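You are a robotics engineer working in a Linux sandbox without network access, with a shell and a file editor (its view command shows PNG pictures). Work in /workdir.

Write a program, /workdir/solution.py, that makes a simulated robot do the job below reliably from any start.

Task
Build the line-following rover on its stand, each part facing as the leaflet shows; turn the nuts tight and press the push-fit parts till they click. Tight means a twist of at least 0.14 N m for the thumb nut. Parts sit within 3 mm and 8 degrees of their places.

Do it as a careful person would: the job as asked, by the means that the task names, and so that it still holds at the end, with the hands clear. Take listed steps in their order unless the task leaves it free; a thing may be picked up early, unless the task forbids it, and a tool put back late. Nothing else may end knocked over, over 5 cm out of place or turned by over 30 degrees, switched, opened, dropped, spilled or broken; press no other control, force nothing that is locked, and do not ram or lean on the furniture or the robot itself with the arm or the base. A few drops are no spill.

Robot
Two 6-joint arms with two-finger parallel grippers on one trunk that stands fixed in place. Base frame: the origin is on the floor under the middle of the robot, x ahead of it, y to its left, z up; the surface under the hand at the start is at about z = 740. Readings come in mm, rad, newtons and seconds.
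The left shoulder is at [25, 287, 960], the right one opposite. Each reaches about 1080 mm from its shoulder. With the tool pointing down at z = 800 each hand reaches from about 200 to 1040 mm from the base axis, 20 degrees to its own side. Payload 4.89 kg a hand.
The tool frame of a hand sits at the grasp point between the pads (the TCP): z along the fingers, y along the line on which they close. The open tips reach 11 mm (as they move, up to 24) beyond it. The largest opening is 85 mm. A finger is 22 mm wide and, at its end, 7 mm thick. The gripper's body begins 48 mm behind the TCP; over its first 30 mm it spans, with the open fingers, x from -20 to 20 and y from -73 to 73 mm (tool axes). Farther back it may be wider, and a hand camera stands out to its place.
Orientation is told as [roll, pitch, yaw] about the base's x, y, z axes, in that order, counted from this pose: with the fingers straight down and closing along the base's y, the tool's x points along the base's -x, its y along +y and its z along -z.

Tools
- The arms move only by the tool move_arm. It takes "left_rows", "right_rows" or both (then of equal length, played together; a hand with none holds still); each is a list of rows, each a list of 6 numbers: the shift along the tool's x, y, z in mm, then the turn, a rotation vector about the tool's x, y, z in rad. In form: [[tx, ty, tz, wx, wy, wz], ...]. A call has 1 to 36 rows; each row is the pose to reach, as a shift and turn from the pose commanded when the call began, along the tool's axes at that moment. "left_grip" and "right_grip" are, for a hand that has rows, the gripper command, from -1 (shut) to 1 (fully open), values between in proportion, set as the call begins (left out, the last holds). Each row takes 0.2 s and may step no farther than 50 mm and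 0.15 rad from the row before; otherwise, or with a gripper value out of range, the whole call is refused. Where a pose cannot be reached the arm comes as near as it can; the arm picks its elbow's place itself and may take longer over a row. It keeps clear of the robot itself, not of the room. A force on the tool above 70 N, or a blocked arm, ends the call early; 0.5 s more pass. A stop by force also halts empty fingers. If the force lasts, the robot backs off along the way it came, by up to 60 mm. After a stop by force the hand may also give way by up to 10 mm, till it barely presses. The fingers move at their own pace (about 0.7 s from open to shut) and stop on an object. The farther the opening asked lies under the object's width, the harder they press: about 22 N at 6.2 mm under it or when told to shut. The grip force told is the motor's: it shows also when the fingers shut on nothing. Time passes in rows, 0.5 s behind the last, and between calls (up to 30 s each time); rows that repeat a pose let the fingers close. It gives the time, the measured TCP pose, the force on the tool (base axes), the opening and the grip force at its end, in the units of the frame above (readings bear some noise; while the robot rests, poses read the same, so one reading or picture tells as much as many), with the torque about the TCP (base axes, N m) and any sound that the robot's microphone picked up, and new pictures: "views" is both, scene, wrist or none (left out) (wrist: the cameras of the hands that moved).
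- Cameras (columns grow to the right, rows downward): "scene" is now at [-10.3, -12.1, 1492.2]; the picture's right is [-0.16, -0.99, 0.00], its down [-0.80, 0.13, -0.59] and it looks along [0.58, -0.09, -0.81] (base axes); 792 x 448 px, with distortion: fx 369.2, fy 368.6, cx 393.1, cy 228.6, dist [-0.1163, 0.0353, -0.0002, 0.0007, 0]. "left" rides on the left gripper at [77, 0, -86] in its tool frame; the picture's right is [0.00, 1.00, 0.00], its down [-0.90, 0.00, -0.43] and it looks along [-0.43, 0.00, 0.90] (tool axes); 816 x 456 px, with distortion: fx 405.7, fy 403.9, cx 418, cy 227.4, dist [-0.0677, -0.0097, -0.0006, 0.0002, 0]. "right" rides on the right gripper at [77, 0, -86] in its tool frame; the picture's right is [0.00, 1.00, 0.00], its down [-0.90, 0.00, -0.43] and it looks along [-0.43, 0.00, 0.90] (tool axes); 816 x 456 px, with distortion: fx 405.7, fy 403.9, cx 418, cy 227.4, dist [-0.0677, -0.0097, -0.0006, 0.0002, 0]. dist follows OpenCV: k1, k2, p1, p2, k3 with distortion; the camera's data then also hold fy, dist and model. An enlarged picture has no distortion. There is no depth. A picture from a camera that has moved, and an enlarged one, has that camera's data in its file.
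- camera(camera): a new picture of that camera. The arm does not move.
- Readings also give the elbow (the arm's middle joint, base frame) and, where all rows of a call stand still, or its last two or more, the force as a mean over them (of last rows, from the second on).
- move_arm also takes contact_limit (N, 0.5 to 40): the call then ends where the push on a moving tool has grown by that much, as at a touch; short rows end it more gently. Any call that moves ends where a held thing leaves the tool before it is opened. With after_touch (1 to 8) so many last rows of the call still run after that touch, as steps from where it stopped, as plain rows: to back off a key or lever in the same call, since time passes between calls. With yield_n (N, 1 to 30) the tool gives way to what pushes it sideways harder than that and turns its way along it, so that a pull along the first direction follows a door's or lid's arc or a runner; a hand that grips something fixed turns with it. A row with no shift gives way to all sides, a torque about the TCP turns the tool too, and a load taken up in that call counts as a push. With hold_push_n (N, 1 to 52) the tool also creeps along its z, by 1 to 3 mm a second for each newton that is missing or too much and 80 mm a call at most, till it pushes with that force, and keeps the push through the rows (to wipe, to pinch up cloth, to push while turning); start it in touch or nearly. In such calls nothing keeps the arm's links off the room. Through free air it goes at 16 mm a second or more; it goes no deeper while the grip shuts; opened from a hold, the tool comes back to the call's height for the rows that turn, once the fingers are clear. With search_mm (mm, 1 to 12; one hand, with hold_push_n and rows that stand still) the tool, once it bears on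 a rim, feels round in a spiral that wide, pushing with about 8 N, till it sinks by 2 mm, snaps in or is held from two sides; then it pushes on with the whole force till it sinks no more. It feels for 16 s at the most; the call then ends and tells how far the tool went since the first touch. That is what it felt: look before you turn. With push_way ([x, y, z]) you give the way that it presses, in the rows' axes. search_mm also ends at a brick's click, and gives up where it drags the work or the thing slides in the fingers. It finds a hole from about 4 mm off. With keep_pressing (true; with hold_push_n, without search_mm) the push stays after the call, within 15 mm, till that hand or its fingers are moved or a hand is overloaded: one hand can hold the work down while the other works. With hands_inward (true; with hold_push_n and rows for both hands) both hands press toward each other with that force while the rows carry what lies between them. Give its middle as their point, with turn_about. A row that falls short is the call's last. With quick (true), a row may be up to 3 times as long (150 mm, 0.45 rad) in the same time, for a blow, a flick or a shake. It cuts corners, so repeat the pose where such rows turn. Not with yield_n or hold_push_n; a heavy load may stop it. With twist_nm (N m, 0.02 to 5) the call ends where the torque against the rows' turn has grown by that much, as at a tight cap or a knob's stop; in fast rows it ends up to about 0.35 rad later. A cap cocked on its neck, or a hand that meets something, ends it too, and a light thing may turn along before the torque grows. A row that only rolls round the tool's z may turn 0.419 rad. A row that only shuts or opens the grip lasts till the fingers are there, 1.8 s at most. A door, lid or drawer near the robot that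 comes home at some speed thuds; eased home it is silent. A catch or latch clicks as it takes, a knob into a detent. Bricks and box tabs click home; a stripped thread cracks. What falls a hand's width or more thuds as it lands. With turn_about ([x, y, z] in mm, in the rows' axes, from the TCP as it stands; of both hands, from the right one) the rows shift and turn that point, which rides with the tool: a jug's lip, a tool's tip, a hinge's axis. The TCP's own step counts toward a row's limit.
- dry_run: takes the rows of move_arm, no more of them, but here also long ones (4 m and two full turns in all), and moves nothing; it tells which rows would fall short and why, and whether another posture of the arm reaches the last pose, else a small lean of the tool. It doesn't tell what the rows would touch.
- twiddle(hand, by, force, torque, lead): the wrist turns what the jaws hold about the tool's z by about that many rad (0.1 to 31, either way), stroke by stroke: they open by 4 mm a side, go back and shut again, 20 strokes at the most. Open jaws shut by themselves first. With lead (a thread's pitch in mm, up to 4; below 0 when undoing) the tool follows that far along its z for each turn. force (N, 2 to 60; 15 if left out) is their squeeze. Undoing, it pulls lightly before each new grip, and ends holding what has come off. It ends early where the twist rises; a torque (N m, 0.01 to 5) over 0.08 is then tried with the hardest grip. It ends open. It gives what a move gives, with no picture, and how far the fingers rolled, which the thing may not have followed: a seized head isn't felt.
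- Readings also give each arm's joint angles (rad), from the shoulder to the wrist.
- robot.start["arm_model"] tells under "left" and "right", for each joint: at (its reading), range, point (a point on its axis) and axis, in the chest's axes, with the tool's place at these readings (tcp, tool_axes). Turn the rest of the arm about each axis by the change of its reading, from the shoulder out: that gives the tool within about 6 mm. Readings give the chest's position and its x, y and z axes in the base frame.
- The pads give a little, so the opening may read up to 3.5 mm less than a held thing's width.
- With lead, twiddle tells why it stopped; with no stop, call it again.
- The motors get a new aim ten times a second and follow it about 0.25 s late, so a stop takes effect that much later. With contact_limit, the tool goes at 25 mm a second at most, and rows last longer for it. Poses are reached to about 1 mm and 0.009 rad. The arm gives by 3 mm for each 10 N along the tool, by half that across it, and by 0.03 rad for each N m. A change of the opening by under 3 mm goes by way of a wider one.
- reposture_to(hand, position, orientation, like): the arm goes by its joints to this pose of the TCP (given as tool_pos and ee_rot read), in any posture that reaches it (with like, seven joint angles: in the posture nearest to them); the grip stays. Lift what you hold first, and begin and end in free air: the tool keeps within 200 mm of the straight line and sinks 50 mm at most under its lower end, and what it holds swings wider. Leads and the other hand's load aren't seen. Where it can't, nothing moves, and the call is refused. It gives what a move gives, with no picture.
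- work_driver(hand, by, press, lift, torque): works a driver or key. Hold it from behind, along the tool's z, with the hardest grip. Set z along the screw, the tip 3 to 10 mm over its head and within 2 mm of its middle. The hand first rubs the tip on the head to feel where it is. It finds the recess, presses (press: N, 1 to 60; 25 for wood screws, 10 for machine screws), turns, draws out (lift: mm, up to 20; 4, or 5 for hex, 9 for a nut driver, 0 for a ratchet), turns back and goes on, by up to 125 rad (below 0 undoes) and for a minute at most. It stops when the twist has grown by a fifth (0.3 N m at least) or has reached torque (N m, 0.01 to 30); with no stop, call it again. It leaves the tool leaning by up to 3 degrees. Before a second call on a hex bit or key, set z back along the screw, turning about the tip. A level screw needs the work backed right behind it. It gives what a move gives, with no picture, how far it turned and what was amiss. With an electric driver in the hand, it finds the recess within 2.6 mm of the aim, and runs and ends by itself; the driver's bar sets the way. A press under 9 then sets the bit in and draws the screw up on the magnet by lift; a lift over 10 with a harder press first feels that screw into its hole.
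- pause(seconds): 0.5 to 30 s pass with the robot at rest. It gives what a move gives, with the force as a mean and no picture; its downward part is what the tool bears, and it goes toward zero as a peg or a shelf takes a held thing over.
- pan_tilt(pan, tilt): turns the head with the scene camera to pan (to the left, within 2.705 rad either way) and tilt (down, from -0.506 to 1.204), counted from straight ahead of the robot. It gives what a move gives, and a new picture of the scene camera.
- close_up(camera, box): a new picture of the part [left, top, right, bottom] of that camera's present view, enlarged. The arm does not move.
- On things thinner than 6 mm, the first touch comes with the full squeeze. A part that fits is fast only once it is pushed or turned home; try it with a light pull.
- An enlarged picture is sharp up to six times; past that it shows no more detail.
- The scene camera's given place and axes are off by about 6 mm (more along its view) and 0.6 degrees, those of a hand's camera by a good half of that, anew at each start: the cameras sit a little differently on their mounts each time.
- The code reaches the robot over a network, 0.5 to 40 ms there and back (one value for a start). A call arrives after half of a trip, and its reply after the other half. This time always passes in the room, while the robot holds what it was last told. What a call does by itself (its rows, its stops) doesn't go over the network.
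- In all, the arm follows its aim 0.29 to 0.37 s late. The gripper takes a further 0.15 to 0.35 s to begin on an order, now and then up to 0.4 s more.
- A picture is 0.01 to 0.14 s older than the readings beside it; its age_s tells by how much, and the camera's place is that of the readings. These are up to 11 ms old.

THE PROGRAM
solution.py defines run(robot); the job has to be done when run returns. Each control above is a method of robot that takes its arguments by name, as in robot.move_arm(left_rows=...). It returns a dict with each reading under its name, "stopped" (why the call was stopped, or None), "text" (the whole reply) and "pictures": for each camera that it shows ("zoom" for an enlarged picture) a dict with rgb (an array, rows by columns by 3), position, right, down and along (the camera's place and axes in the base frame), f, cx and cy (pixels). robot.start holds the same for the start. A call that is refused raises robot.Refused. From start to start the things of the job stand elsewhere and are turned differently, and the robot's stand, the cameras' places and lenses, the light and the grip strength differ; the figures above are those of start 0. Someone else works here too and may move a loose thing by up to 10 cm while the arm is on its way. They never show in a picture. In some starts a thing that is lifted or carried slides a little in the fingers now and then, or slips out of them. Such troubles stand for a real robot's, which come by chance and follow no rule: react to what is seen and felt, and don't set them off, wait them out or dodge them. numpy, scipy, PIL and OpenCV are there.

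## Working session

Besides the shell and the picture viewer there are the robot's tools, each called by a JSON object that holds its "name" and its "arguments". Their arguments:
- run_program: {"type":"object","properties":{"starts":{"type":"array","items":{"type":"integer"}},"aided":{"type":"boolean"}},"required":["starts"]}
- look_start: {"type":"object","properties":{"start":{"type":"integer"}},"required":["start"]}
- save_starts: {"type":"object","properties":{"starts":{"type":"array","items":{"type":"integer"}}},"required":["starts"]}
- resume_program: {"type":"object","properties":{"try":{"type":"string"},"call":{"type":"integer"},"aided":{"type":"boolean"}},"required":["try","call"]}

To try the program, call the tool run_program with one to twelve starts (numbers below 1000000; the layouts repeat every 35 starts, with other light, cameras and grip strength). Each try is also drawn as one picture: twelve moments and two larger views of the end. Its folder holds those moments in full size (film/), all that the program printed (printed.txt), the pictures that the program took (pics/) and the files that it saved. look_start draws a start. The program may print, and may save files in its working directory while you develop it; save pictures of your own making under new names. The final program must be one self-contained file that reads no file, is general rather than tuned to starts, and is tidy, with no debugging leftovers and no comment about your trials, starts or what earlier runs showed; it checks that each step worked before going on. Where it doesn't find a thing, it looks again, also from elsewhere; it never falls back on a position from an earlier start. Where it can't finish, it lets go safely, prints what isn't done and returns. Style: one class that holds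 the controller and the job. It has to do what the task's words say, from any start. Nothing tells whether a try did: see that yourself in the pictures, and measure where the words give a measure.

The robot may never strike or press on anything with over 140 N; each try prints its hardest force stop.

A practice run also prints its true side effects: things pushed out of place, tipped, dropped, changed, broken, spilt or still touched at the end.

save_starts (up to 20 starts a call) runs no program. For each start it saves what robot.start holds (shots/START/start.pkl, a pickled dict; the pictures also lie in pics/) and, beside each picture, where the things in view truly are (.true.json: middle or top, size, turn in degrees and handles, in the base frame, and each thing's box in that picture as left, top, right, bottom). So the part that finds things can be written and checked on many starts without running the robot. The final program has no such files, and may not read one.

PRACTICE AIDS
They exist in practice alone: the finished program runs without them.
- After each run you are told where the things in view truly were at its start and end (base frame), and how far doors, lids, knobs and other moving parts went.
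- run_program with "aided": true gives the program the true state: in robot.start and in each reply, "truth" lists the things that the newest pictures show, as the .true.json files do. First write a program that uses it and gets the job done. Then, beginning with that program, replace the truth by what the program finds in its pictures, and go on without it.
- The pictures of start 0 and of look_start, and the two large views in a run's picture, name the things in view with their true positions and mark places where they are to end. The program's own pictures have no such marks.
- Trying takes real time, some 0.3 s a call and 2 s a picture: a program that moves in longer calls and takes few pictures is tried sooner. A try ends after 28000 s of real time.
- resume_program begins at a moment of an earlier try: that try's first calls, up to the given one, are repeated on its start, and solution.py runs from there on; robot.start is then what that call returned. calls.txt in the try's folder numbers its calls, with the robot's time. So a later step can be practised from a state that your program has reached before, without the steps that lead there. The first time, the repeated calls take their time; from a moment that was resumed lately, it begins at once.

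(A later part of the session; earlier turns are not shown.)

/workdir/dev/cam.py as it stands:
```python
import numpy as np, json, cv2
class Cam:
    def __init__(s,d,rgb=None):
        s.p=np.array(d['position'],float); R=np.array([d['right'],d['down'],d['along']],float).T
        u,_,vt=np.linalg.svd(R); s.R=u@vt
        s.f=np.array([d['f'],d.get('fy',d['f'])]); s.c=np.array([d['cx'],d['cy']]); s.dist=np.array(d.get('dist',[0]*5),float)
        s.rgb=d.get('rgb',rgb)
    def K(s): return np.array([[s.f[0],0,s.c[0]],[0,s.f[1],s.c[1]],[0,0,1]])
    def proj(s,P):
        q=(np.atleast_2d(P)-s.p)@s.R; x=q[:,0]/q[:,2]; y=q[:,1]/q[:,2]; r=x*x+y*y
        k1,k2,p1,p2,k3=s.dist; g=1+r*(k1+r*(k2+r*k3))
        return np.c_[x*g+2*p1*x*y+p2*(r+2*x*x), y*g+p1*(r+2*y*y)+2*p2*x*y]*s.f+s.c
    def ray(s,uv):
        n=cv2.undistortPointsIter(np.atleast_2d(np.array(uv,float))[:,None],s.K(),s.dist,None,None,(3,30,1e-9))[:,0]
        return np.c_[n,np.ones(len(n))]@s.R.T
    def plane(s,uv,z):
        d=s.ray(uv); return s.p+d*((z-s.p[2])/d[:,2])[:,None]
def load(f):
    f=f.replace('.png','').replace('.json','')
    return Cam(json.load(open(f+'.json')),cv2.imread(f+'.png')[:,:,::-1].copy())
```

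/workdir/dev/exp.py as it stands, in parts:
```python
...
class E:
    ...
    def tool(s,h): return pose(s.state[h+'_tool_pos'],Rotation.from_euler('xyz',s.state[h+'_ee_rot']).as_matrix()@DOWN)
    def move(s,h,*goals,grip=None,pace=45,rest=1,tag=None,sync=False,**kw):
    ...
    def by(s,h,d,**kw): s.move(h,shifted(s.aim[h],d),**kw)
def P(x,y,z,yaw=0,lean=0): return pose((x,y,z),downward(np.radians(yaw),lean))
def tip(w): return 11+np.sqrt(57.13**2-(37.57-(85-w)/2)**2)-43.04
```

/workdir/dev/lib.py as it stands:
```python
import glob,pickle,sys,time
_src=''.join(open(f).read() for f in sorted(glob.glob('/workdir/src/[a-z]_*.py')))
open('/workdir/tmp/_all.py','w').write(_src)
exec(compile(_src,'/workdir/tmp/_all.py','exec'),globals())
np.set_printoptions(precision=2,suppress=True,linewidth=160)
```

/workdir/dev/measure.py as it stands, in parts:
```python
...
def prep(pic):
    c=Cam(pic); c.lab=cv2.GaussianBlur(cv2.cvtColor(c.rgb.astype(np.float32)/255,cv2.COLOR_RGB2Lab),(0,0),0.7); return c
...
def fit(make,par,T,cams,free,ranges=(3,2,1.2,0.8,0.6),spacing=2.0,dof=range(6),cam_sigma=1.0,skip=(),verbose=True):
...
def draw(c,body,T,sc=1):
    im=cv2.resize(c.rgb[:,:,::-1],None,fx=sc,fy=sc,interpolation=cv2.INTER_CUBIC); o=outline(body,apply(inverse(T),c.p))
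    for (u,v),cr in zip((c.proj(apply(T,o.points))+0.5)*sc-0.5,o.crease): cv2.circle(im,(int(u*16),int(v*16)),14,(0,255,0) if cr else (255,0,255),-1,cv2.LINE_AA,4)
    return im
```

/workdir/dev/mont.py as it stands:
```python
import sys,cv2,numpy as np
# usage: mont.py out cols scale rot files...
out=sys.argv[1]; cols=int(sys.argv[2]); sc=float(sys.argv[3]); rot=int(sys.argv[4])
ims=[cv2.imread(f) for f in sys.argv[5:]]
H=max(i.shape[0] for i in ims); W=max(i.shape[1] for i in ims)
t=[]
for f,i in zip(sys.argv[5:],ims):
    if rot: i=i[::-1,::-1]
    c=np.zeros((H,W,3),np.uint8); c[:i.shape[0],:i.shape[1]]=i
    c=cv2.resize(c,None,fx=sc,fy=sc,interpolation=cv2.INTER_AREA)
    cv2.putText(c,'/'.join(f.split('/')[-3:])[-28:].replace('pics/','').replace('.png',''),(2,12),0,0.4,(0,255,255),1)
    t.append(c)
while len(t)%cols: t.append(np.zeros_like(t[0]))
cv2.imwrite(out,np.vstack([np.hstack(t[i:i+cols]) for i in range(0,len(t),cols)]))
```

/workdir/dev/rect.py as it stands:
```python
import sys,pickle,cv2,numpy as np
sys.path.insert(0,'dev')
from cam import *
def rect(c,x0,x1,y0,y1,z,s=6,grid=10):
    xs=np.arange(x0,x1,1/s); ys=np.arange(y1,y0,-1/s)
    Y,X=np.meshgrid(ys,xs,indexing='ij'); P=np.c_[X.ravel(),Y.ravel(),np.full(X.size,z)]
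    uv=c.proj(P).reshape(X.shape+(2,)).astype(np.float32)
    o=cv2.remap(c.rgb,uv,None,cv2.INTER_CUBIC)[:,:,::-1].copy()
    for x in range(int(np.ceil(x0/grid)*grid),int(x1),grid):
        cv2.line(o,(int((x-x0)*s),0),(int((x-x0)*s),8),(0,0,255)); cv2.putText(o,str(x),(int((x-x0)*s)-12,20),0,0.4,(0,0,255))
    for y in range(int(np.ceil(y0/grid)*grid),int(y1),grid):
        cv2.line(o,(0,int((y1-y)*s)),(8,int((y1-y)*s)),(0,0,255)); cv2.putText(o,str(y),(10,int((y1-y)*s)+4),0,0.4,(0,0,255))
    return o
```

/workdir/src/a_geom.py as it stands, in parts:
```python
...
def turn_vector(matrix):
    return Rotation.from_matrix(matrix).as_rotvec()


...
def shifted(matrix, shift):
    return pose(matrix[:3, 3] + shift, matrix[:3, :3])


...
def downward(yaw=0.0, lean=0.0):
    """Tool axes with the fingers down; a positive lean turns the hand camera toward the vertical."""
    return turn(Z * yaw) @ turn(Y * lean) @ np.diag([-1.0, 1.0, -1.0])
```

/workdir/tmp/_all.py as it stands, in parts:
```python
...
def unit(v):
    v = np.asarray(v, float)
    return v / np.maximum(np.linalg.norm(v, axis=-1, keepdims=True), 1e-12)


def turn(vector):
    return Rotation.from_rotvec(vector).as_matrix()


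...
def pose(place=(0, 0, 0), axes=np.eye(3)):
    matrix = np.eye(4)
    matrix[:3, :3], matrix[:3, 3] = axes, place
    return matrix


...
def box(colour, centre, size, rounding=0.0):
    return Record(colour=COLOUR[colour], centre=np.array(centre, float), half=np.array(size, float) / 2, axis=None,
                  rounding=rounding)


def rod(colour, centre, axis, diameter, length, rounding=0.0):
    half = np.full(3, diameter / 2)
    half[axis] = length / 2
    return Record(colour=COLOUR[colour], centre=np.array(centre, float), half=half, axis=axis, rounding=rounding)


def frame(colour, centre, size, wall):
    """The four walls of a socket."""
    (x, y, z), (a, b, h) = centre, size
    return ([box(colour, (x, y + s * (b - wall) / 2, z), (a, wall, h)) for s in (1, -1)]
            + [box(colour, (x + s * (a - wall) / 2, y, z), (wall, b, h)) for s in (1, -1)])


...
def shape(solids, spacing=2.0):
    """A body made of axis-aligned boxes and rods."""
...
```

{"name": "run_program", "arguments": {"starts": [1]}}

```text
start 1: the program ran to its end; ended at 94 s after 65 calls; force stops 0; side effects: none; picture: runs/007_start1/film.png
truly, at the start (base frame, mm): long spacer middle [809.0, 314.0, 755.0], turned 93.0 degrees; long spacer middle [644.0, 191.0, 763.0], turned -118.0 degrees; long spacer middle [777.0, 109.0, 755.0], turned -159.0 degrees; long spacer middle [496.0, 353.0, 755.0], turned 89.0 degrees; top deck middle [933.0, 190.0, 757.0], turned 129.0 degrees; gear motor middle [857.0, 329.0, 751.0], turned 39.0 degrees; rover wheel middle [690.0, 145.0, 776.0], turned -177.0 degrees; line sensor middle [730.0, 364.0, 758.0], turned -85.0 degrees; gear motor middle [795.0, -132.0, 751.0], turned -37.0 degrees; rover wheel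 middle [690.0, -165.0, 776.0], turned -174.0 degrees; line sensor middle [790.0, -190.0, 750.0], turned -10.0 degrees; battery cell middle [666.0, 335.0, 757.0], turned 156.0 degrees; battery cell middle [529.0, 300.0, 757.0], turned 103.0 degrees; thumb nut middle [502.0, -299.0, 746.0], turned 64.0 degrees; thumb nut middle [543.0, -246.0, 754.0], turned -30.0 degrees; thumb nut middle [655.0, -442.0, 746.0], turned 54.0 degrees
truly, at the end (base frame, mm): long spacer middle [809.0, 314.0, 755.0], turned 93.0 degrees; long spacer middle [644.0, 191.0, 763.0], turned -118.0 degrees; long spacer middle [777.0, 109.0, 755.0], turned -159.0 degrees; long spacer middle [496.0, 353.0, 755.0], turned 89.0 degrees; top deck middle [933.0, 190.0, 757.0], turned 129.0 degrees; rover wheel middle [690.0, 145.0, 776.0], turned -177.0 degrees; line sensor middle [730.0, 364.0, 758.0], turned -85.0 degrees; gear motor middle [752.0, -52.0, 784.0], turned -90.0 degrees; rover wheel middle [690.0, -165.0, 776.0], turned -180.0 degrees; line sensor middle [790.0, -190.0, 750.0], turned -10.0 degrees; battery cell middle [666.0, 335.0, 757.0], turned 156.0 degrees; battery cell middle [529.0, 300.0, 757.0], turned 103.0 degrees; thumb nut middle [502.0, -299.0, 746.0], turned 64.0 degrees; thumb nut middle [543.0, -246.0, 754.0], turned -30.0 degrees; thumb nut middle [655.0, -442.0, 746.0], turned 54.0 degrees; thumb nut middle [542.0, -424.0, 746.0], turned -164.0 degrees
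.1 -0.9  0.3] r[0. 0. 0.] F[0.7, -0.5, 0.2] M[0.0, -0.03, 0.06] w0.2 g22.9 []
up: t54.2 p[ 599.9 -200.9  780. ] e[ 0.  -0.9  0.3] r[0. 0. 0.] F[0.2, -0.2, 0.8] M[0.02, -0.03, 0.04] w0.2 g23.5 []
at motor: t57.9 p[ 794.6 -132.3  773.4] e[-0.4  -0.3   0.58] r[ 2.8   0.39 -2.02] F[-0.2, -0.8, -0.1] M[0.01, 0.0, -0.03] w45.6 g0.1 []
grip: t60.1 p[ 794.7 -132.2  773.6] e[-0.3  -0.2   0.78] r[ 2.8   0.39 -2.02] F[0.5, 0.1, -0.3] M[0.05, 0.04, -0.01] w26.7 g30.5 []
lift: t61.3 p[ 796.6 -133.6  852.5] e[ 1.6  -1.6  -0.32] r[ 2.8   0.39 -2.02] F[0.7, -0.8, -0.1] M[-0.01, 0.02, -0.02] w26.7 g30.7 []
over: t64.0 p[751.5 -52.4 820.5] e[-0.5   0.6   0.68] r[-2. -0.  3.] F[-0.4, 0.7, -1.2] M[-0.03, -0.01, 0.0] w26.7 g30.3 []
touch: t67.1 p[752.7 -53.1 810.7] e[ 0.7  -0.1  12.88] r[0. 0. 3.] F[0.0, 0.1, 0.3] M[0.03, -0.04, -0.03] w26.7 g30.9 ["stopped in row 13 (right hand): the force on the tool changed by as much as was asked; the commanded pose now lies on the row's line, as far along as the tool got"]
push: t68.1 p[752.7 -53.1 810.7] e[0.  0.  1.5] r[ 0. -2.  3.] F[-0.5, -0.3, 2.7] M[0.05, -0.08, 0.03] w26.7 g30.6 []
push: t69.1 p[752.5 -53.1 810.5] e[-0.2  0.   2.8] r[ 2. -5.  2.] F[0.3, -0.4, 5.4] M[0.07, -0.14, -0.01] w26.7 g30.8 []
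push: t70.2 p[752.4 -53.1 810.5] e[-0.3  0.   4.3] r[ 1.01 -7.    2.  ] F[-0.1, -0.4, 7.4] M[0.08, -0.11, 0.01] w26.7 g30.6 []
push: t71.2 p[752.4 -53.  810.5] e[-0.3  0.1  5.8] r[ 3.01 -7.    2.01] F[-0.3, -0.6, 9.7] M[0.07, -0.08, 0.01] w26.7 g30.8 []
push: t72.2 p[752.4 -53.1 810.1] e[-0.3  0.   6.9] r[ 3.01 -6.99  4.01] F[-1.3, -1.3, 12.7] M[0.1, -0.14, 0.04] w26.7 g30.7 []
push: t73.2 p[752.4 -53.4 809.6] e[-0.3 -0.3  7.9] r[ 7.02 -8.99  4.03] F[-0.4, -0.3, 13.3] M[0.18, -0.13, 0.0] w26.7 g30.5 []
push: t74.3 p[752.4 -53.4 809. ] e[-0.3 -0.3  8.8] r[ 3.01 -9.    2.01] F[-2.2, -2.1, 15.3] M[0.13, -0.14, -0.03] w26.7 g30.5 []
push: t75.3 p[752.9 -53.8 808. ] e[ 0.2 -0.7  9.3] r[  3.01 -11.     2.02] F[-1.8, -2.6, 17.9] M[0.13, -0.11, -0.05] w26.7 g31.6 []
back: t76.3 p[752.8 -53.1 808.3] e[0.1 0.  4.6] r[-2.   -7.   -0.01] F[-1.7, -1.7, 9.4] M[-0.03, -0.11, -0.07] w26.7 g31.2 []
back: t77.3 p[752.2 -53.  808.9] e[-0.5  0.1  1.2] r[ 0. -2.  4.] F[-1.0, 0.1, 2.5] M[0.04, -0.04, 0.0] w26.7 g30.9 []
pull: t78.4 p[751.7 -53.  811.2] e[-1.   0.1 -0.5] r[-2. -0.  4.] F[-0.1, 1.0, -0.5] M[0.02, -0.02, -0.01] w26.7 g30.3 []
open: t80.0 p[751.7 -53.  811.3] e[-1.   0.1  0.6] r[-2. -0.  4.] F[0.2, -0.7, 0.7] M[-0.02, 0.0, -0.01] w40.5 g0.1 []
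```

```bash
cd /workdir; head -38 runs/007_start1/printed.txt | sed 's/M\[[^]]*\]//; s/stopped in row/ST/; s/(right hand).*//' | cut -c1-150; ls runs/007_start1/pics/*.png | xargs -n1 basename | tr '\n' ' '; P=runs/007_start1/pics; python3 dev/mont.py tmp/a.png 3 0.66 0 $(ls $P/*.png | tail -n +4)
```

```text
park: t2.3 p[ 480.6  499.7 1050.8] e[ 0.6 -0.3  0.8] r[-1. -2.  2.] F[0.0, 0.0, -0.2]  w85.1 g0.1 []
go: t3.9 p[ 599.2 -330.6  899. ] e[-0.8 -0.6 -1. ] r[0. 0. 0.] F[0.1, -0.1, -0.9]  w85.2 g0.0 []
(0, 0, 0): t5.0 p[ 599.1 -330.5  898.8] e[-0.9 -0.5 -1.2] r[0. 0. 2.] F[0.4, -0.5, -0.5]  w85.2 g0.0 []
(0, 0, 0): t6.0 p[ 599.1 -330.5  898.8] e[-0.9 -0.5 -1.2] r[0. 0. 0.] F[0.3, 0.3, 0.3]  w85.2 g0.0 []
(0.5, 0, 0): t7.0 p[ 600.  -330.4  898.8] e[-0.5 -0.4 -1.2] r[0. 0. 0.] F[-1.4, 0.0, -0.3]  w85.2 g0.0 []
(0.5, 0, 0): t8.0 p[ 600.9 -330.3  898.8] e[-0.1 -0.3 -1.2] r[0. 0. 0.] F[0.2, -1.1, 0.9]  w85.2 g0.2 []
(-1, 0, 0): t9.0 p[ 600.1 -330.2  898.7] e[ 0.1 -0.2 -1.3] r[0. 0. 0.] F[-1.2, -0.7, -0.3]  w85.2 g0.1 []
(0, 1, 0): t10.1 p[ 600.  -329.3  900. ] e[ 0.  -0.3  0. ] r[0. 0. 0.] F[0.3, -0.2, 0.7]  w85.2 g0.0 []
(0, 0, -3): t11.1 p[ 600.  -329.2  896.3] e[ 0.  -0.2 -0.7] r[0. 0. 0.] F[0.3, -0.1, 0.0]  w85.2 g0.0 []
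(0, 0, -3): t12.1 p[ 599.9 -329.5  893.5] e[-0.1 -0.5 -0.5] r[0. 0. 0.] F[-0.1, -0.2, -0.4]  w85.2 g0.1 []
(0, 0, -20): t13.1 p[ 600.  -329.   874.4] e[0.  0.  0.4] r[0. 0. 0.] F[0.0, -0.7, 0.2]  w85.2 g0.1 []
(0, 0, -0.5): t14.2 p[ 600.2 -329.2  873.4] e[ 0.2 -0.2 -0.1] r[0. 0. 0.] F[-0.7, 0.1, -0.6]  w85.2 g0.0 []
(10, 0, 0): t15.2 p[ 610.  -329.3  873.4] e[ 0.  -0.3 -0.1] r[0. 0. 0.] F[-0.5, 0.6, -0.1]  w85.2 g0.1 []
(-10, 0, 0): t16.2 p[ 600.4 -329.1  873.2] e[ 0.4 -0.1 -0.3] r[0. 0. 0.] F[-0.1, -0.3, -0.5]  w85.2 g0.0 []
w85 tip11.0: t19.6 p[ 599.3 -202.2  765. ] e[-0.7 -2.2  0. ] r[0. 0. 0.] F[0.5, -0.2, 0.0]  w85.2 g0.0 []
touch: t22.1 p[ 599.5 -201.3  758.6] e[-0.5 -1.3  5.6] r[0. 0. 2.] F[0.1, 1.0, 0.5]  w85.2 g0.1 ["ST 10 
stay: t23.3 p[ 599.5 -201.3  758.6] e[0. 0. 0.] r[0. 0. 2.] F[0.0, -0.5, 0.1]  w85.2 g0.0 []
up: t24.4 p[ 599.8 -201.1  767.1] e[0.3 0.2 0.5] r[0. 0. 0.] F[0.9, 0.0, -0.9]  w85.2 g0.1 []
w55 tip20.4: t27.2 p[ 601.3 -201.3  774.2] e[ 1.3  -1.3  -0.24] r[0. 0. 0.] F[0.4, 1.0, -0.6]  w55.2 g0.0 []
touch: t29.4 p[ 600.7 -199.   767.6] e[0.7  1.   5.16] r[0. 0. 0.] F[-0.4, 1.2, -0.2]  w55.2 g0.2 ["ST 8 
stay: t30.6 p[ 600.7 -199.   767.6] e[0. 0. 0.] r[0. 0. 0.] F[-0.7, 0.3, 0.3]  w55.2 g0.1 []
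up: t31.6 p[ 600.9 -199.1  776.3] e[ 0.2 -0.1  0.7] r[0. 0. 0.] F[-0.1, -0.2, -0.4]  w55.2 g0.0 []
w30 tip24.2: t34.5 p[ 599.7 -199.1  779.2] e[-0.3  0.9  1. ] r[0. 0. 0.] F[0.7, -1.2, -0.9]  w30.4 g0.1 []
touch: t37.0 p[ 599.9 -199.7  771.4] e[-0.1  0.3  5.2] r[0. 0. 0.] F[0.0, -0.2, 0.6]  w30.4 g0.0 ["ST 10 
stay: t38.2 p[ 599.9 -199.7  771.4] e[0. 0. 0.] r[0. 0. 0.] F[0.1, 0.2, 0.0]  w30.4 g0.1 []
up: t39.2 p[ 599.9 -200.9  778.6] e[ 0.  -1.2 -0.8] r[0. 0. 0.] F[-0.1, 0.0, 0.3]  w30.4 g0.1 []
w12 tip25.1: t42.1 p[ 598.9 -199.7  778.5] e[-1.1   0.3  -0.58] r[0. 0. 2.] F[-1.1, 0.3, 0.2]  w12.6 g0.1 []
touch: t44.6 p[ 600.1 -200.2  772.2] e[ 0.1  -0.2   5.12] r[0. 0. 0.] F[1.5, 0.4, 1.2]  w12.6 g0.0 ["ST 10 
stay: t45.8 p[ 598.9 -200.1  772.2] e[-1.2  0.1  0. ] r[0. 0. 0.] F[-0.6, 0.0, -0.1]  w12.6 g0.2 []
up: t46.9 p[ 599.9 -201.1  780.5] e[-0.2 -0.9  0.3] r[0. 0. 0.] F[-0.7, 0.3, -0.5]  w12.6 g0.1 []
w0 tip24.9: t49.7 p[ 599.6 -201.3  779.5] e[-0.4  -1.3   0.62] r[0. 0. 0.] F[0.4, -0.5, 1.2]  w0.2 g23.6 []
touch: t52.0 p[ 599.9 -200.   771.7] e[-0.1   0.    4.82] r[0. 0. 0.] F[0.1, 0.3, 1.0]  w0.2 g20.9 ["ST 9 
stay: t53.2 p[ 600.  -200.9  772. ] e[ 0.1 -0.9  0.3] r[0. 0. 0.] F[0.7, -0.5, 0.2]  w0.2 g22.9 []
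up: t54.2 p[ 599.9 -200.9  780. ] e[ 0.  -0.9  0.3] r[0. 0. 0.] F[0.2, -0.2, 0.8]  w0.2 g23.5 []
at motor: t57.9 p[ 794.6 -132.3  773.4] e[-0.4  -0.3   0.58] r[ 2.8   0.39 -2.02] F[-0.2, -0.8, -0.1]  w45.6 g0.1 []
grip: t60.1 p[ 794.7 -132.2  773.6] e[-0.3  -0.2   0.78] r[ 2.8   0.39 -2.02] F[0.5, 0.1, -0.3]  w26.7 g30.5 []
lift: t61.3 p[ 796.6 -133.6  852.5] e[ 1.6  -1.6  -0.32] r[ 2.8   0.39 -2.02] F[0.7, -0.8, -0.1]  w26.7 g30.7 []
over: t64.0 p[751.5 -52.4 820.5] e[-0.5   0.6   0.68] r[-2. -0.  3.] F[-0.4, 0.7, -1.2]  w26.7 g30.3 []
000_left.png 000_right.png 000_scene.png 053_right.png 054_right.png 067_right.png 072_right.png 073_zoom.png 075_left.png 078_left.png 079_right.png 081_left.png 
```

View /workdir/tmp/a.png

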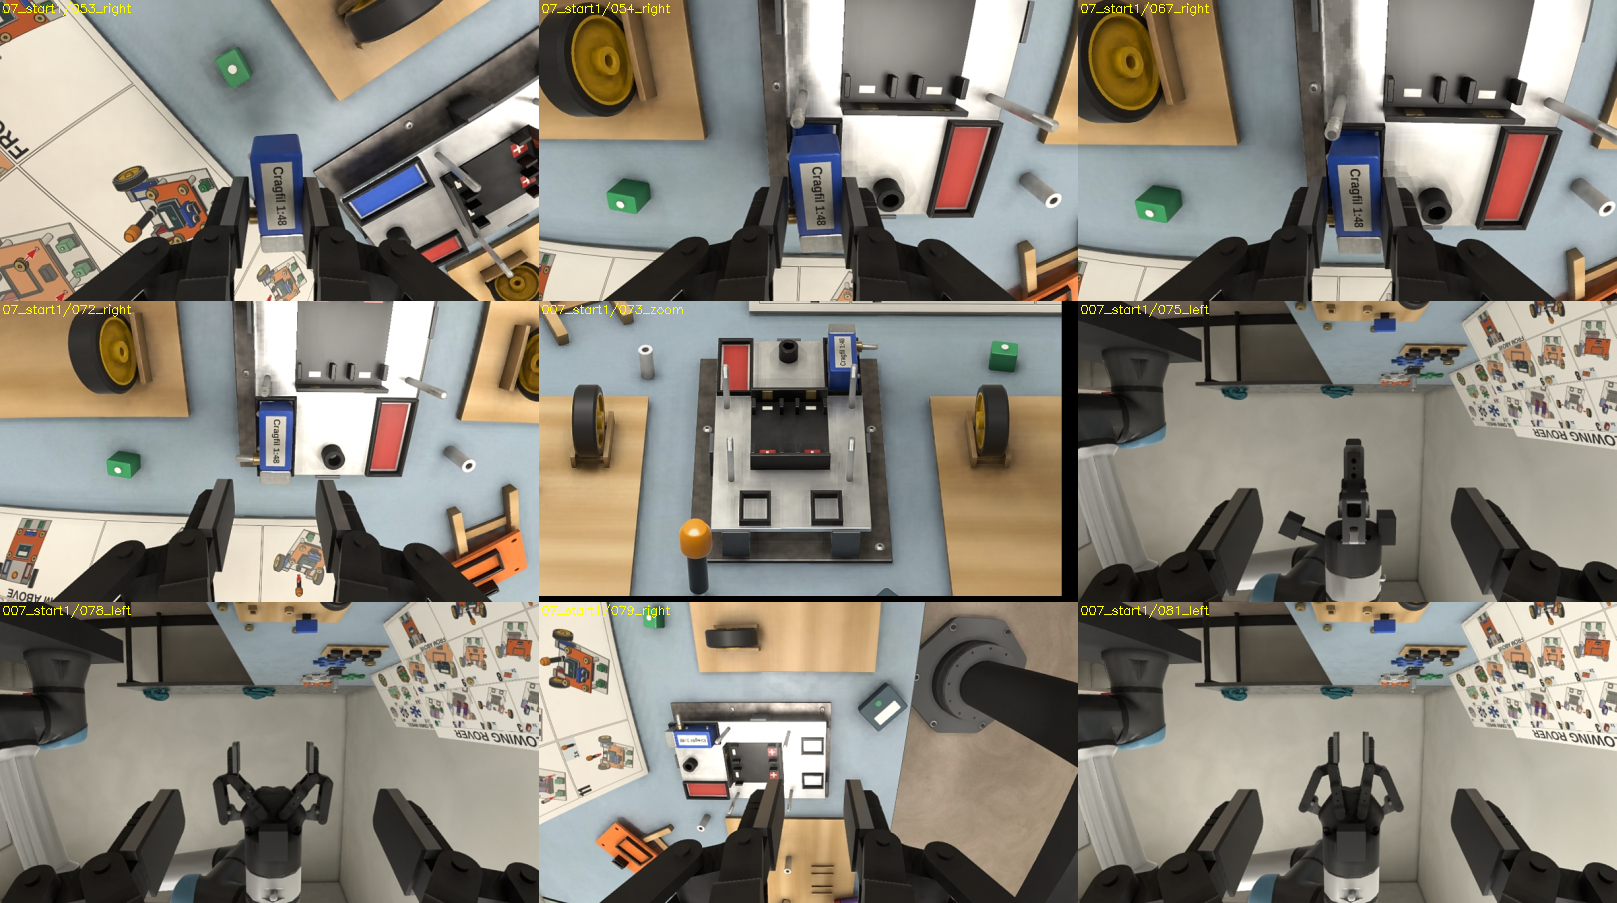

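```bash
cd /workdir
cat > tmp/g.py <<'EOF'
import sys; sys.path.insert(0,'dev')
from cam import *
o=[]
for f in ('075','078','081'):
    c=load(f'runs/007_start1/pics/{f}_left'); s=3
    xs=np.arange(-110,80,1/s); zs=np.arange(-190,35,1/s); Zg,Xg=np.meshgrid(zs,xs,indexing='ij')
    uv=c.proj(np.c_[600+Xg.ravel(),np.full(Xg.size,-100),1000-Zg.ravel()]).reshape(Xg.shape+(2,)).astype(np.float32)
    im=cv2.remap(c.rgb,uv,None,cv2.INTER_CUBIC)[:,:,::-1]; im=(255*(im/255.)**0.55).astype(np.uint8).copy()
    for x in range(-100,80,20): cv2.line(im,((x+110)*s,0),((x+110)*s,999),(0,0,255),1); cv2.putText(im,str(x),((x+110)*s+2,12),0,0.4,(0,255,255))
    for z in range(-180,35,20): cv2.line(im,(0,(z+190)*s),(999,(z+190)*s),(0,0,255),1); cv2.putText(im,str(z),(2,(z+190)*s-2),0,0.4,(0,255,255))
    o.append(im); print(c.p)
cv2.imwrite('tmp/a.png',np.hstack(o))
EOF
python3 tmp/g.py
```

```text
[603.  234.7 954.8]
[603.  234.7 954.7]
[603.  234.6 954.7]
```

View /workdir/tmp/a.png

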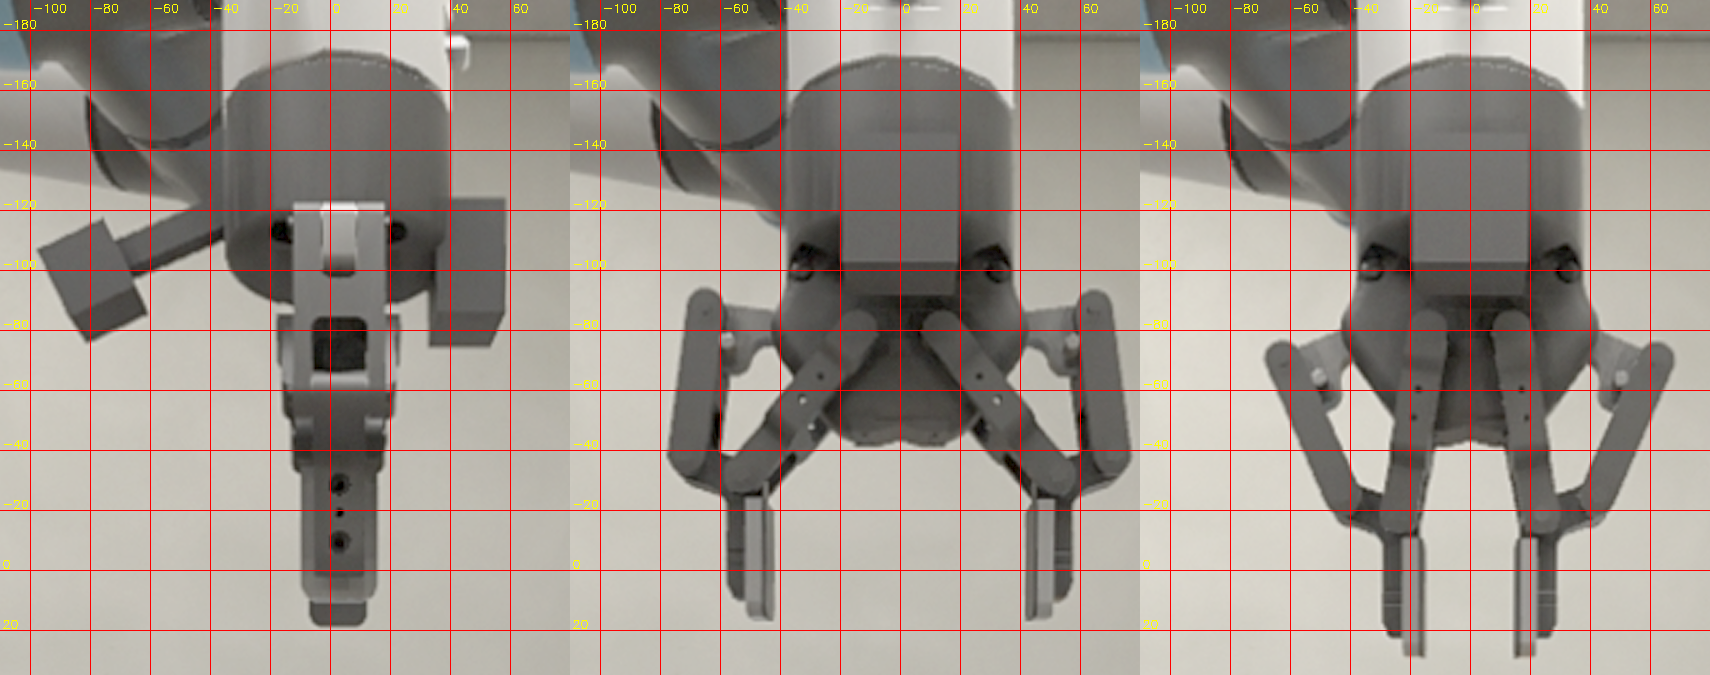

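```bash
cd /workdir
cat > tmp/m4.py <<'EOF'
exec(open('/workdir/dev/measure.py').read())
from rect import rect
log=pickle.load(open('runs/006_start6/log.pkl','rb'))
L=[e for e in log if e['tag']=='left']
o=[rect(Cam(e['pic']),650,800,90,240,755,s=3.5) for e in L[1:]]
log=pickle.load(open('runs/006_start4/log.pkl','rb'))
L=[e for e in log if e['tag']=='left']
o+=[rect(Cam(e['pic']),762,912,294,444,743,s=3.5) for e in L[2:]]
cv2.imwrite('tmp/a.png',np.hstack(o))
EOF
python3 tmp/m4.py
```

```text
(no output)
```

View /workdir/tmp/a.png

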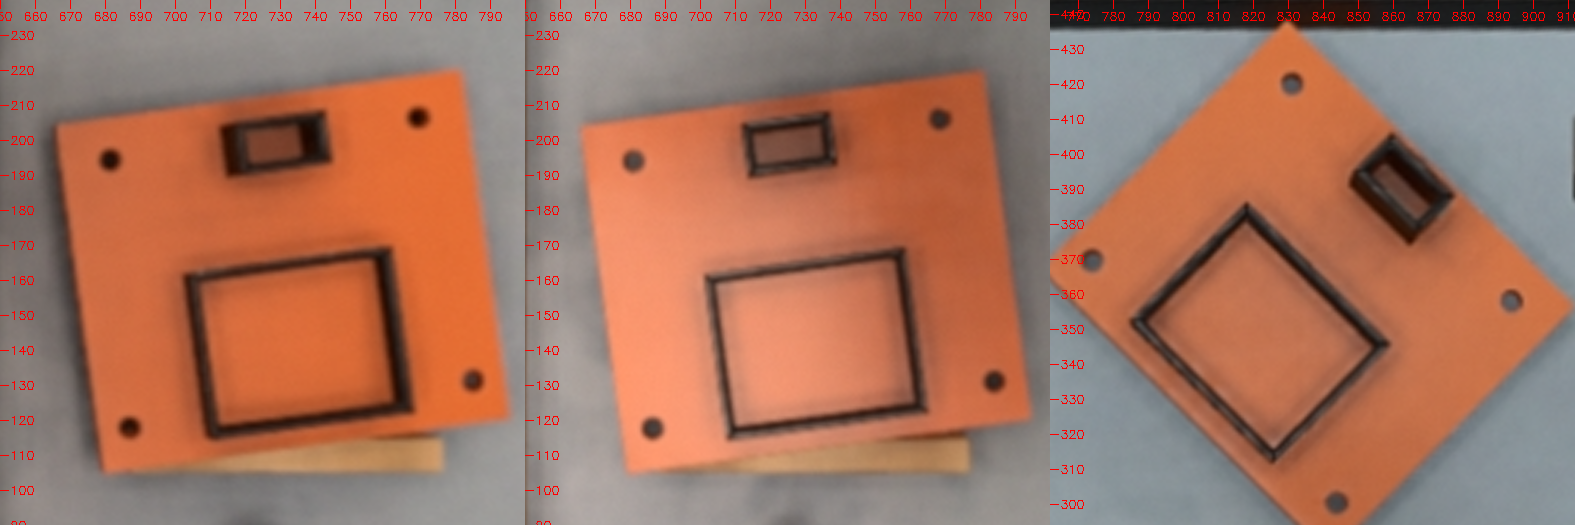

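```bash
cd /workdir; cat > tmp/m5.py <<'EOF'
exec(open('/workdir/dev/measure.py').read())
import json
def make(p):
    return ([box('orange',(0,0,-p.t/2),(p.L,p.W,p.t))]+frame('black',(p.cx,0,p.ch/2),(p.cl,p.cw,p.ch),p.wall)+frame('black',(p.sx,0,p.sh/2),(p.sl,p.sw,p.sh),p.swall)
      +[rod('any',(x,s*y,0),2,p.d,0.1) for s in(1,-1) for x,y in((p.fx,44),(p.fx+76,49))])
par=dict(t=4,L=100,W=116,cx=21,ch=5,cl=48,cw=58,wall=3,sx=-37,sh=12,sl=15,sw=25,swall=3,d=6.4,fx=-38)
log=pickle.load(open('runs/006_start6/log.pkl','rb'))
cams=[prep(e['pic']) for e in log if e['tag']=='left'][1:]+[prep(log[3]['pic'])]
T=pose((730,163,756),turn(Z*np.radians(-82)))
_,T,_=fit(make,par,T,cams,[],ranges=(8,6,4,3),cam_sigma=5,dof=(0,1,5))
par,T,D=fit(make,par,T,cams,[k for k in par],ranges=(2,2,1.5,1.5),cam_sigma=3,dof=(0,1,5))
def ld(f):
    d=json.load(open(f+'.json')); d['rgb']=cv2.imread(f+'.png')[:,:,::-1].copy(); return prep(d)
MX=pickle.load(open('tmp/mx.pkl','rb'))
cams=[ld('runs/004_start1/pics/'+f) for f in ('002_right','004_zoom','013_right')]
for c in cams: c.p=c.p+c.R@MX[:3]-[1.2,-0.2,0.6]; c.R=c.R@turn(MX[3:]/200)
T=pose((933,190,753),turn(np.radians(9)*unit([0,1,0]))@turn(Z*np.radians(219)))
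_,T,_=fit(make,par,T,cams,[],ranges=(10,8,6,4,3,2,1,1),cam_sigma=0.3); print(T.round(4).tolist())
b=shape(make(Record(**par)))
cv2.imwrite('tmp/a.png',np.hstack([draw(cams[0],b,T,2)[:456,1200:],draw(cams[1],b,T)[:,400:][list(range(453))+[0]*3]]))
EOF
python3 tmp/m5.py
```

```text
res 0.151 T [714.57 151.9  756.  ] [  0.     0.   -82.78] {'t': 4.0, 'L': 100.0, 'W': 116.0, 'cx': 21.0, 'ch': 5.0, 'cl': 48.0, 'cw': 58.0, 'wall': 3.0, 'sx': -37.0, 'sh': 12.0, 'sl': 15.0, 'sw': 25.0, 'swall': 3.0, 'd': 6.4, 'fx': -38.0}
res 0.073 T [714.25 155.69 756.  ] [ -0.     0.   -82.77] {'t': 2.99, 'L': 100.61, 'W': 116.39, 'cx': 20.22, 'ch': 4.96, 'cl': 47.3, 'cw': 57.24, 'wall': 2.71, 'sx': -36.46, 'sh': 12.08, 'sl': 14.68, 'sw': 24.47, 'swall': 2.88, 'd': 4.96, 'fx': -38.11}
res 0.089 T [933.32 190.38 752.41] [ -11.39   -1.84 -140.34] {'t': 2.99, 'L': 100.61, 'W': 116.39, 'cx': 20.22, 'ch': 4.96, 'cl': 47.3, 'cw': 57.24, 'wall': 2.71, 'sx': -36.46, 'sh': 12.08, 'sl': 14.68, 'sw': 24.47, 'swall': 2.88, 'd': 4.96, 'fx': -38.11}
[[-0.7635, 0.6316, 0.1349, 933.3248], [-0.6278, -0.7748, 0.0743, 190.3766], [0.1514, -0.028, 0.9881, 752.4072], [0.0, 0.0, 0.0, 1.0]]
```

View /workdir/tmp/a.png

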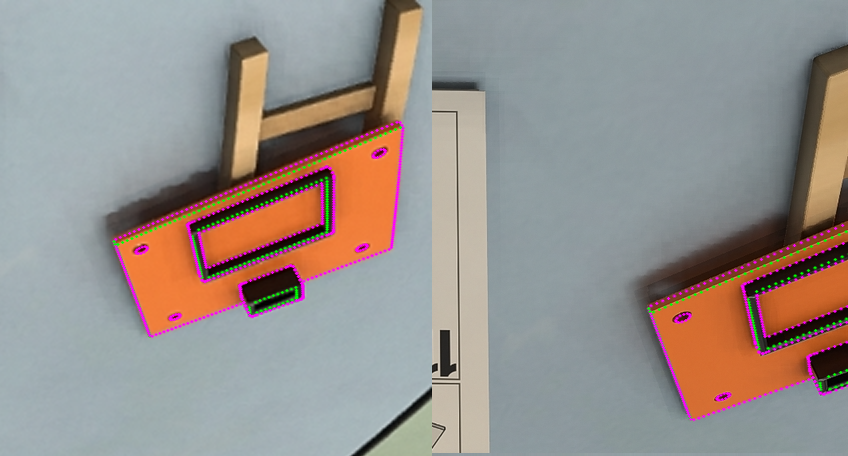

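```bash
cd /workdir
cat > tmp/x2.py <<'EOF'
def T(x,y,z,yaw=0): return pose((x,y,z),turn(Z*np.radians(yaw)))
C=T(685,-10,772)
def tip(w): return 10.3+np.sqrt(57.13**2-(37.57-(85-w)/2)**2)-43.04
def G(x,y,ztip,w,yaw=0): return pose((x,y,ztip+tip(w)),downward(np.radians(yaw)))
def run(robot):
    e=E(robot)
    def say(h,tag):
        st=e.state; extra=[l for l in st['text'].split('\n') if not l.startswith(('left','right','chest','head','time'))]
        print(f"{tag}: d{e.tool(h)[:3,3]-e.goal[:3,3]} F{st[h+'_wrist_force']} w{st[h+'_width']} g{st[h+'_gripper_force']}",extra,[k for k in st if not k.startswith(('left','right','chest','head','time','text','pic','stopped'))][:0])
    def over(h,g,z=880):
        a=e.aim[h]; up=pose((*a[:2,3],max(z,a[2,3])),a[:3,:3]); g=pose((*g[:2,3],z),g[:3,:3])
        e.move(h,up,pose((up[:3,3]+g[:3,3])/2,downward(0)),g)
    def exact(h,g):
        e.move(h,g)
        for i in range(2):
            d=g[:3,3]-e.tool(h)[:3,3]
            if np.linalg.norm(d)>0.4: e.by(h,d)
    def pick(h,part,g,w,name,extra=16):
        print('==',name); t=part@g; e.goal=t
        over(h,t); e.move(h,shifted(t,Z*30),grip=w+extra,rest=3); exact(h,t); e.by(h,(0,0,0),grip=0,rest=5); say(h,'grip')
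        e.by(h,Z*60,views='wrist'); say(h,'lift')
    def press(h,goal,w,forces=(10,20,30,40),clear=12,way=-Z,opening=10):
        e.goal=goal; over(h,shifted(goal,-way*clear)); exact(h,shifted(goal,-way*clear)); say(h,'over')
        e.by(h,way*(clear+3),pace=2,contact_limit=4,rest=0); say(h,'touch')
        for f in forces:
            e.by(h,(0,0,0),rest=7,hold_push_n=f,push_way=(way@e.aim[h][:3,:3]).tolist(),sync=True); say(h,f'push{f}')
            if 'click' in e.state['text']: break
        e.by(h,(0,0,0),rest=1); say(h,'stay')
        if opening: 
            e.by(h,(0,0,0),grip=w+opening,rest=3); say(h,'open'); e.by(h,Z*70,views='wrist')
    e.move('left',P(480,500,1050)); h='right'
    g=G(-7,0,-2,21); pick(h,T(795,-132,751,53),g,21,'blue',10); press(h,C@T(67,-43,11)@g,21,opening=8)
    g=G(0,-2,-5,55,-90); pick(h,T(690,-165,776),g,55,'wheel'); press(h,C@T(79.4,-69,11)@g,55,clear=25,way=Y)
    g=G(0,0,-1,15); pick(h,T(790,-190,750,80),g,15,'sensor'); press(h,C@T(-83,-26,10)@g,15)
    over(h,P(480,-500,1050),1000); h='left'
    g=G(-7,0,-2,21); pick(h,T(857,329,751,129),g,21,'red',10); press(h,C@T(67,43,11)@g,21,opening=8)
    g=G(0,0,-4,18); pick(h,T(529,300,757,193),g,18,'cell'); press(h,C@T(-7,-17,11)@g,18,opening=4)
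    pick(h,T(666,335,757,246),g,18,'cell'); press(h,C@T(-7,17,11)@g,18,opening=4)
    for p,s in (((644,191,763),(-53,44)),((777,109,755),(23,49)),((809,314,755),(23,-49)),((496,353,755),(-53,-44))):
        g=G(0,0,3,12); pick(h,T(*p),g,12,'spacer'); press(h,C@T(*s,15)@g,12,forces=(5,),clear=52,opening=6)
    D=np.array([[-0.7635, 0.6316, 0.1349, 933.3248], [-0.6278, -0.7748, 0.0743, 190.3766], [0.1514, -0.028, 0.9881, 752.4072], [0.0, 0.0, 0.0, 1.0]]); D[:3,:3]=turn(turn_vector(D[:3,:3]))
    g=G(20,0,1,57); pick(h,D,g,57,'deck'); press(h,C@T(-15,0,33)@g,57,forces=(5,),clear=22)
    over(h,P(480,500,1050),1000); h='right'
    for p,s in (((543,-246,753),(-53,-44)),((502,-299,745),(23,-49))):
        g=G(0,0,-3,20); pick(h,T(*p),g,20,'nut'); press(h,C@T(*s,50)@g,20,forces=(5,),clear=6,opening=0)
        for i in range(3):
            e.state=robot.twiddle(hand=h,by=25,lead=0.8,torque=0.2); say(h,'twiddle'); print(e.state[h+'_ee_rot'],e.state[h+'_ft_torque']); e.aim[h]=e.tool(h)
            if 'twist' in e.state['text']: break
        e.by(h,Z*70,views='wrist')
    g=G(0,0,-2,50); pick(h,T(512,-81,749,136),g,50,'ctrl'); press(h,C@T(5,0,42)@g,50)
    g=G(0,0,0,44); pick(h,T(668,-335.4,772.4,94.6),g,44,'sonar'); press(h,C@T(-51.5,0,57.5)@g,44,clear=20)
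    g=G(0,0,62,20); pick(h,T(546,54,740),g,20,'mast'); over(h,C@T(80,0,0)@g,950); press(h,C@T(80,0,0)@g,20,clear=20)
    over(h,P(480,-500,1050),1000)
    robot.close_up(camera='scene',box=[350,185,460,275])
EOF
sed -i 's/def over(h,g,z=880):/def over(h,g,z=900):/' tmp/x2.py; cat src/a_geom.py dev/exp.py tmp/x2.py > solution.py
```

```text
(no output)
```

{"name": "run_program", "arguments": {"starts": [1]}}

```text
start 1: the program ran to its end; ended at 713 s after 285 calls; force stops 0; side effects: spares was pushed out of place; spares leaflet was pushed out of place; spares leaflet is still touched; picture: runs/008_start1/film.png
truly, at the start (base frame, mm): long spacer middle [809.0, 314.0, 755.0], turned 93.0 degrees; long spacer middle [644.0, 191.0, 763.0], turned -118.0 degrees; long spacer middle [777.0, 109.0, 755.0], turned -159.0 degrees; long spacer middle [496.0, 353.0, 755.0], turned 89.0 degrees; top deck middle [933.0, 190.0, 757.0], turned 129.0 degrees; gear motor middle [857.0, 329.0, 751.0], turned 39.0 degrees; rover wheel middle [690.0, 145.0, 776.0], turned -177.0 degrees; line sensor middle [730.0, 364.0, 758.0], turned -85.0 degrees; gear motor middle [795.0, -132.0, 751.0], turned -37.0 degrees; rover wheel middle [690.0, -165.0, 776.0], turned -174.0 degrees; line sensor middle [790.0, -190.0, 750.0], turned -10.0 degrees; battery cell middle [666.0, 335.0, 757.0], turned 156.0 degrees; battery cell middle [529.0, 300.0, 757.0], turned 103.0 degrees; thumb nut middle [502.0, -299.0, 746.0], turned 64.0 degrees; thumb nut middle [543.0, -246.0, 754.0], turned -30.0 degrees; thumb nut middle [655.0, -442.0, 746.0], turned 54.0 degrees
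truly, at the end (base frame, mm): long spacer middle [707.0, -61.0, 790.0], turned 103.0 degrees; long spacer middle [632.0, 33.0, 788.0], turned -114.0 degrees; long spacer middle [708.0, 37.0, 787.0], turned -159.0 degrees; long spacer middle [631.0, -55.0, 791.0], turned 90.0 degrees; top deck middle [683.0, 956.0, 760.0], turned 143.0 degrees; gear motor middle [752.0, 30.0, 783.0], turned -91.0 degrees; rover wheel middle [690.0, 145.0, 776.0], turned -177.0 degrees; line sensor middle [730.0, 364.0, 758.0], turned -85.0 degrees; gear motor middle [714.0, -110.0, 758.0], turned 137.0 degrees; rover wheel middle [767.0, -110.0, 760.0], turned 90.0 degrees; line sensor middle [785.0, -141.0, 750.0], turned -27.0 degrees; battery cell middle [678.0, 5.0, 784.0], turned -91.0 degrees; battery cell middle [678.0, -29.0, 786.0], turned -91.0 degrees; thumb nut middle [841.0, -17.0, 746.0], turned 33.0 degrees; thumb nut middle [632.0, -54.0, 817.0], turned -31.0 degrees; thumb nut middle [655.0, -442.0, 746.0], turned 54.0 degrees
, 1.5] w0.1 g24.6 ['fingers rolled: 0.0', 'strokes: 0', 'stopped: the jaws are shut, and hold nothing'] []
[0.005, -0.003, 0.872] [0.0, 0.0, 0.03]
twiddle: d[-0.8   0.8   1.14] F[-0.2, 0.9, 1.9] w0.1 g25.2 ['fingers rolled: 0.0', 'strokes: 0', 'stopped: the jaws are shut, and hold nothing'] []
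[0.005, -0.003, 0.872] [0.0, -0.05, 0.01]
== ctrl
grip: d[-0.2   0.    0.25] F[-0.3, -0.4, 2.1] w48.3 g30.8 [] []
lift: d[-0.2  -0.9  58.95] F[-0.1, 0.3, 0.2] w48.3 g30.5 [] []
over: d[-0.3   0.5  12.05] F[-0.2, 0.5, 0.0] w48.3 g31.0 [] []
touch: d[-0.9   0.3  -3.35] F[0.8, 0.5, -1.0] w48.0 g30.9 [] []
push10: d[ -0.2    0.6  -10.35] F[-2.2, -0.4, 9.2] w48.2 g31.1 [] []
push20: d[  0.2    0.7  -11.55] F[-1.0, 2.0, 19.7] w47.7 g31.0 [] []
push30: d[  0.8    0.8  -12.35] F[-2.8, 0.5, 29.6] w48.4 g30.8 [] []
push40: d[  1.7    0.5  -20.65] F[-5.1, -5.2, 40.4] w48.4 g31.1 [] []
stay: d[  1.8    0.4  -20.75] F[-5.8, -4.8, 39.7] w48.4 g30.4 [] []
open: d[  2.8    0.5  -20.15] F[0.1, -0.2, 0.4] w60.1 g0.2 [] []
== sonar
grip: d[ 0.7   0.4  -0.48] F[1.2, 0.2, -0.8] w43.0 g30.8 [] []
lift: d[ 0.6   1.3  59.52] F[1.0, 0.3, 0.0] w43.0 g30.9 [] []
over: d[-0.1   0.1  19.62] F[-0.6, 0.1, -1.1] w43.0 g30.5 [] []
touch: d[ 0.3  -1.2  -3.28] F[-0.2, 0.4, 0.1] w43.0 g30.5 [] []
push10: d[  0.5   -0.9  -12.68] F[-3.1, -0.3, 8.8] w43.0 g30.3 [] []
push20: d[  0.5   -0.8  -12.98] F[-1.3, -0.5, 18.4] w43.0 g31.2 [] []
push30: d[  0.6   -0.6  -13.68] F[-2.9, -1.8, 31.2] w43.0 g30.7 [] []
push40: d[  0.7   -0.3  -13.98] F[-4.9, -2.3, 41.5] w43.0 g31.0 [] []
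stay: d[  0.8   -0.3  -13.98] F[-5.3, -2.0, 40.5] w43.0 g31.2 [] []
open: d[  1.7    0.5  -13.88] F[-1.0, 0.5, -0.5] w53.4 g0.0 [] []
== mast
grip: d[0.5  0.2  0.34] F[-0.2, 0.2, 0.2] w22.0 g31.1 [] []
lift: d[-1.2  -1.2  61.44] F[-0.7, 0.4, -0.1] w22.0 g31.0 [] []
over: d[-0.2   0.6  19.94] F[-1.1, -0.8, -0.7] w22.0 g30.9 [] []
touch: d[-0.1   0.7  13.84] F[0.0, -0.3, 0.2] w22.0 g30.4 ["stopped in row 6 (right hand): the force on the tool changed by as much as was asked; the commanded pose now lies on the row's line, as far along as the tool got"] []
push10: d[ 0.4   0.6  13.54] F[0.2, -0.3, 9.2] w22.0 g30.9 [] []
push20: d[ 1.6   0.7  13.34] F[0.5, -0.7, 19.5] w22.0 g30.9 [] []
push30: d[2.4  0.9  7.74] F[1.2, 1.2, 25.1] w22.0 g31.2 [] []
push40: d[  2.3    0.7  -14.06] F[0.9, 0.0, 28.2] w21.5 g30.5 [] []
stay: d[  2.2    0.8  -14.26] F[1.5, 0.1, 27.8] w21.5 g30.7 [] []
open: d[  2.1    0.6  -13.76] F[0.7, -0.3, 0.5] w29.9 g0.1 [] []
```

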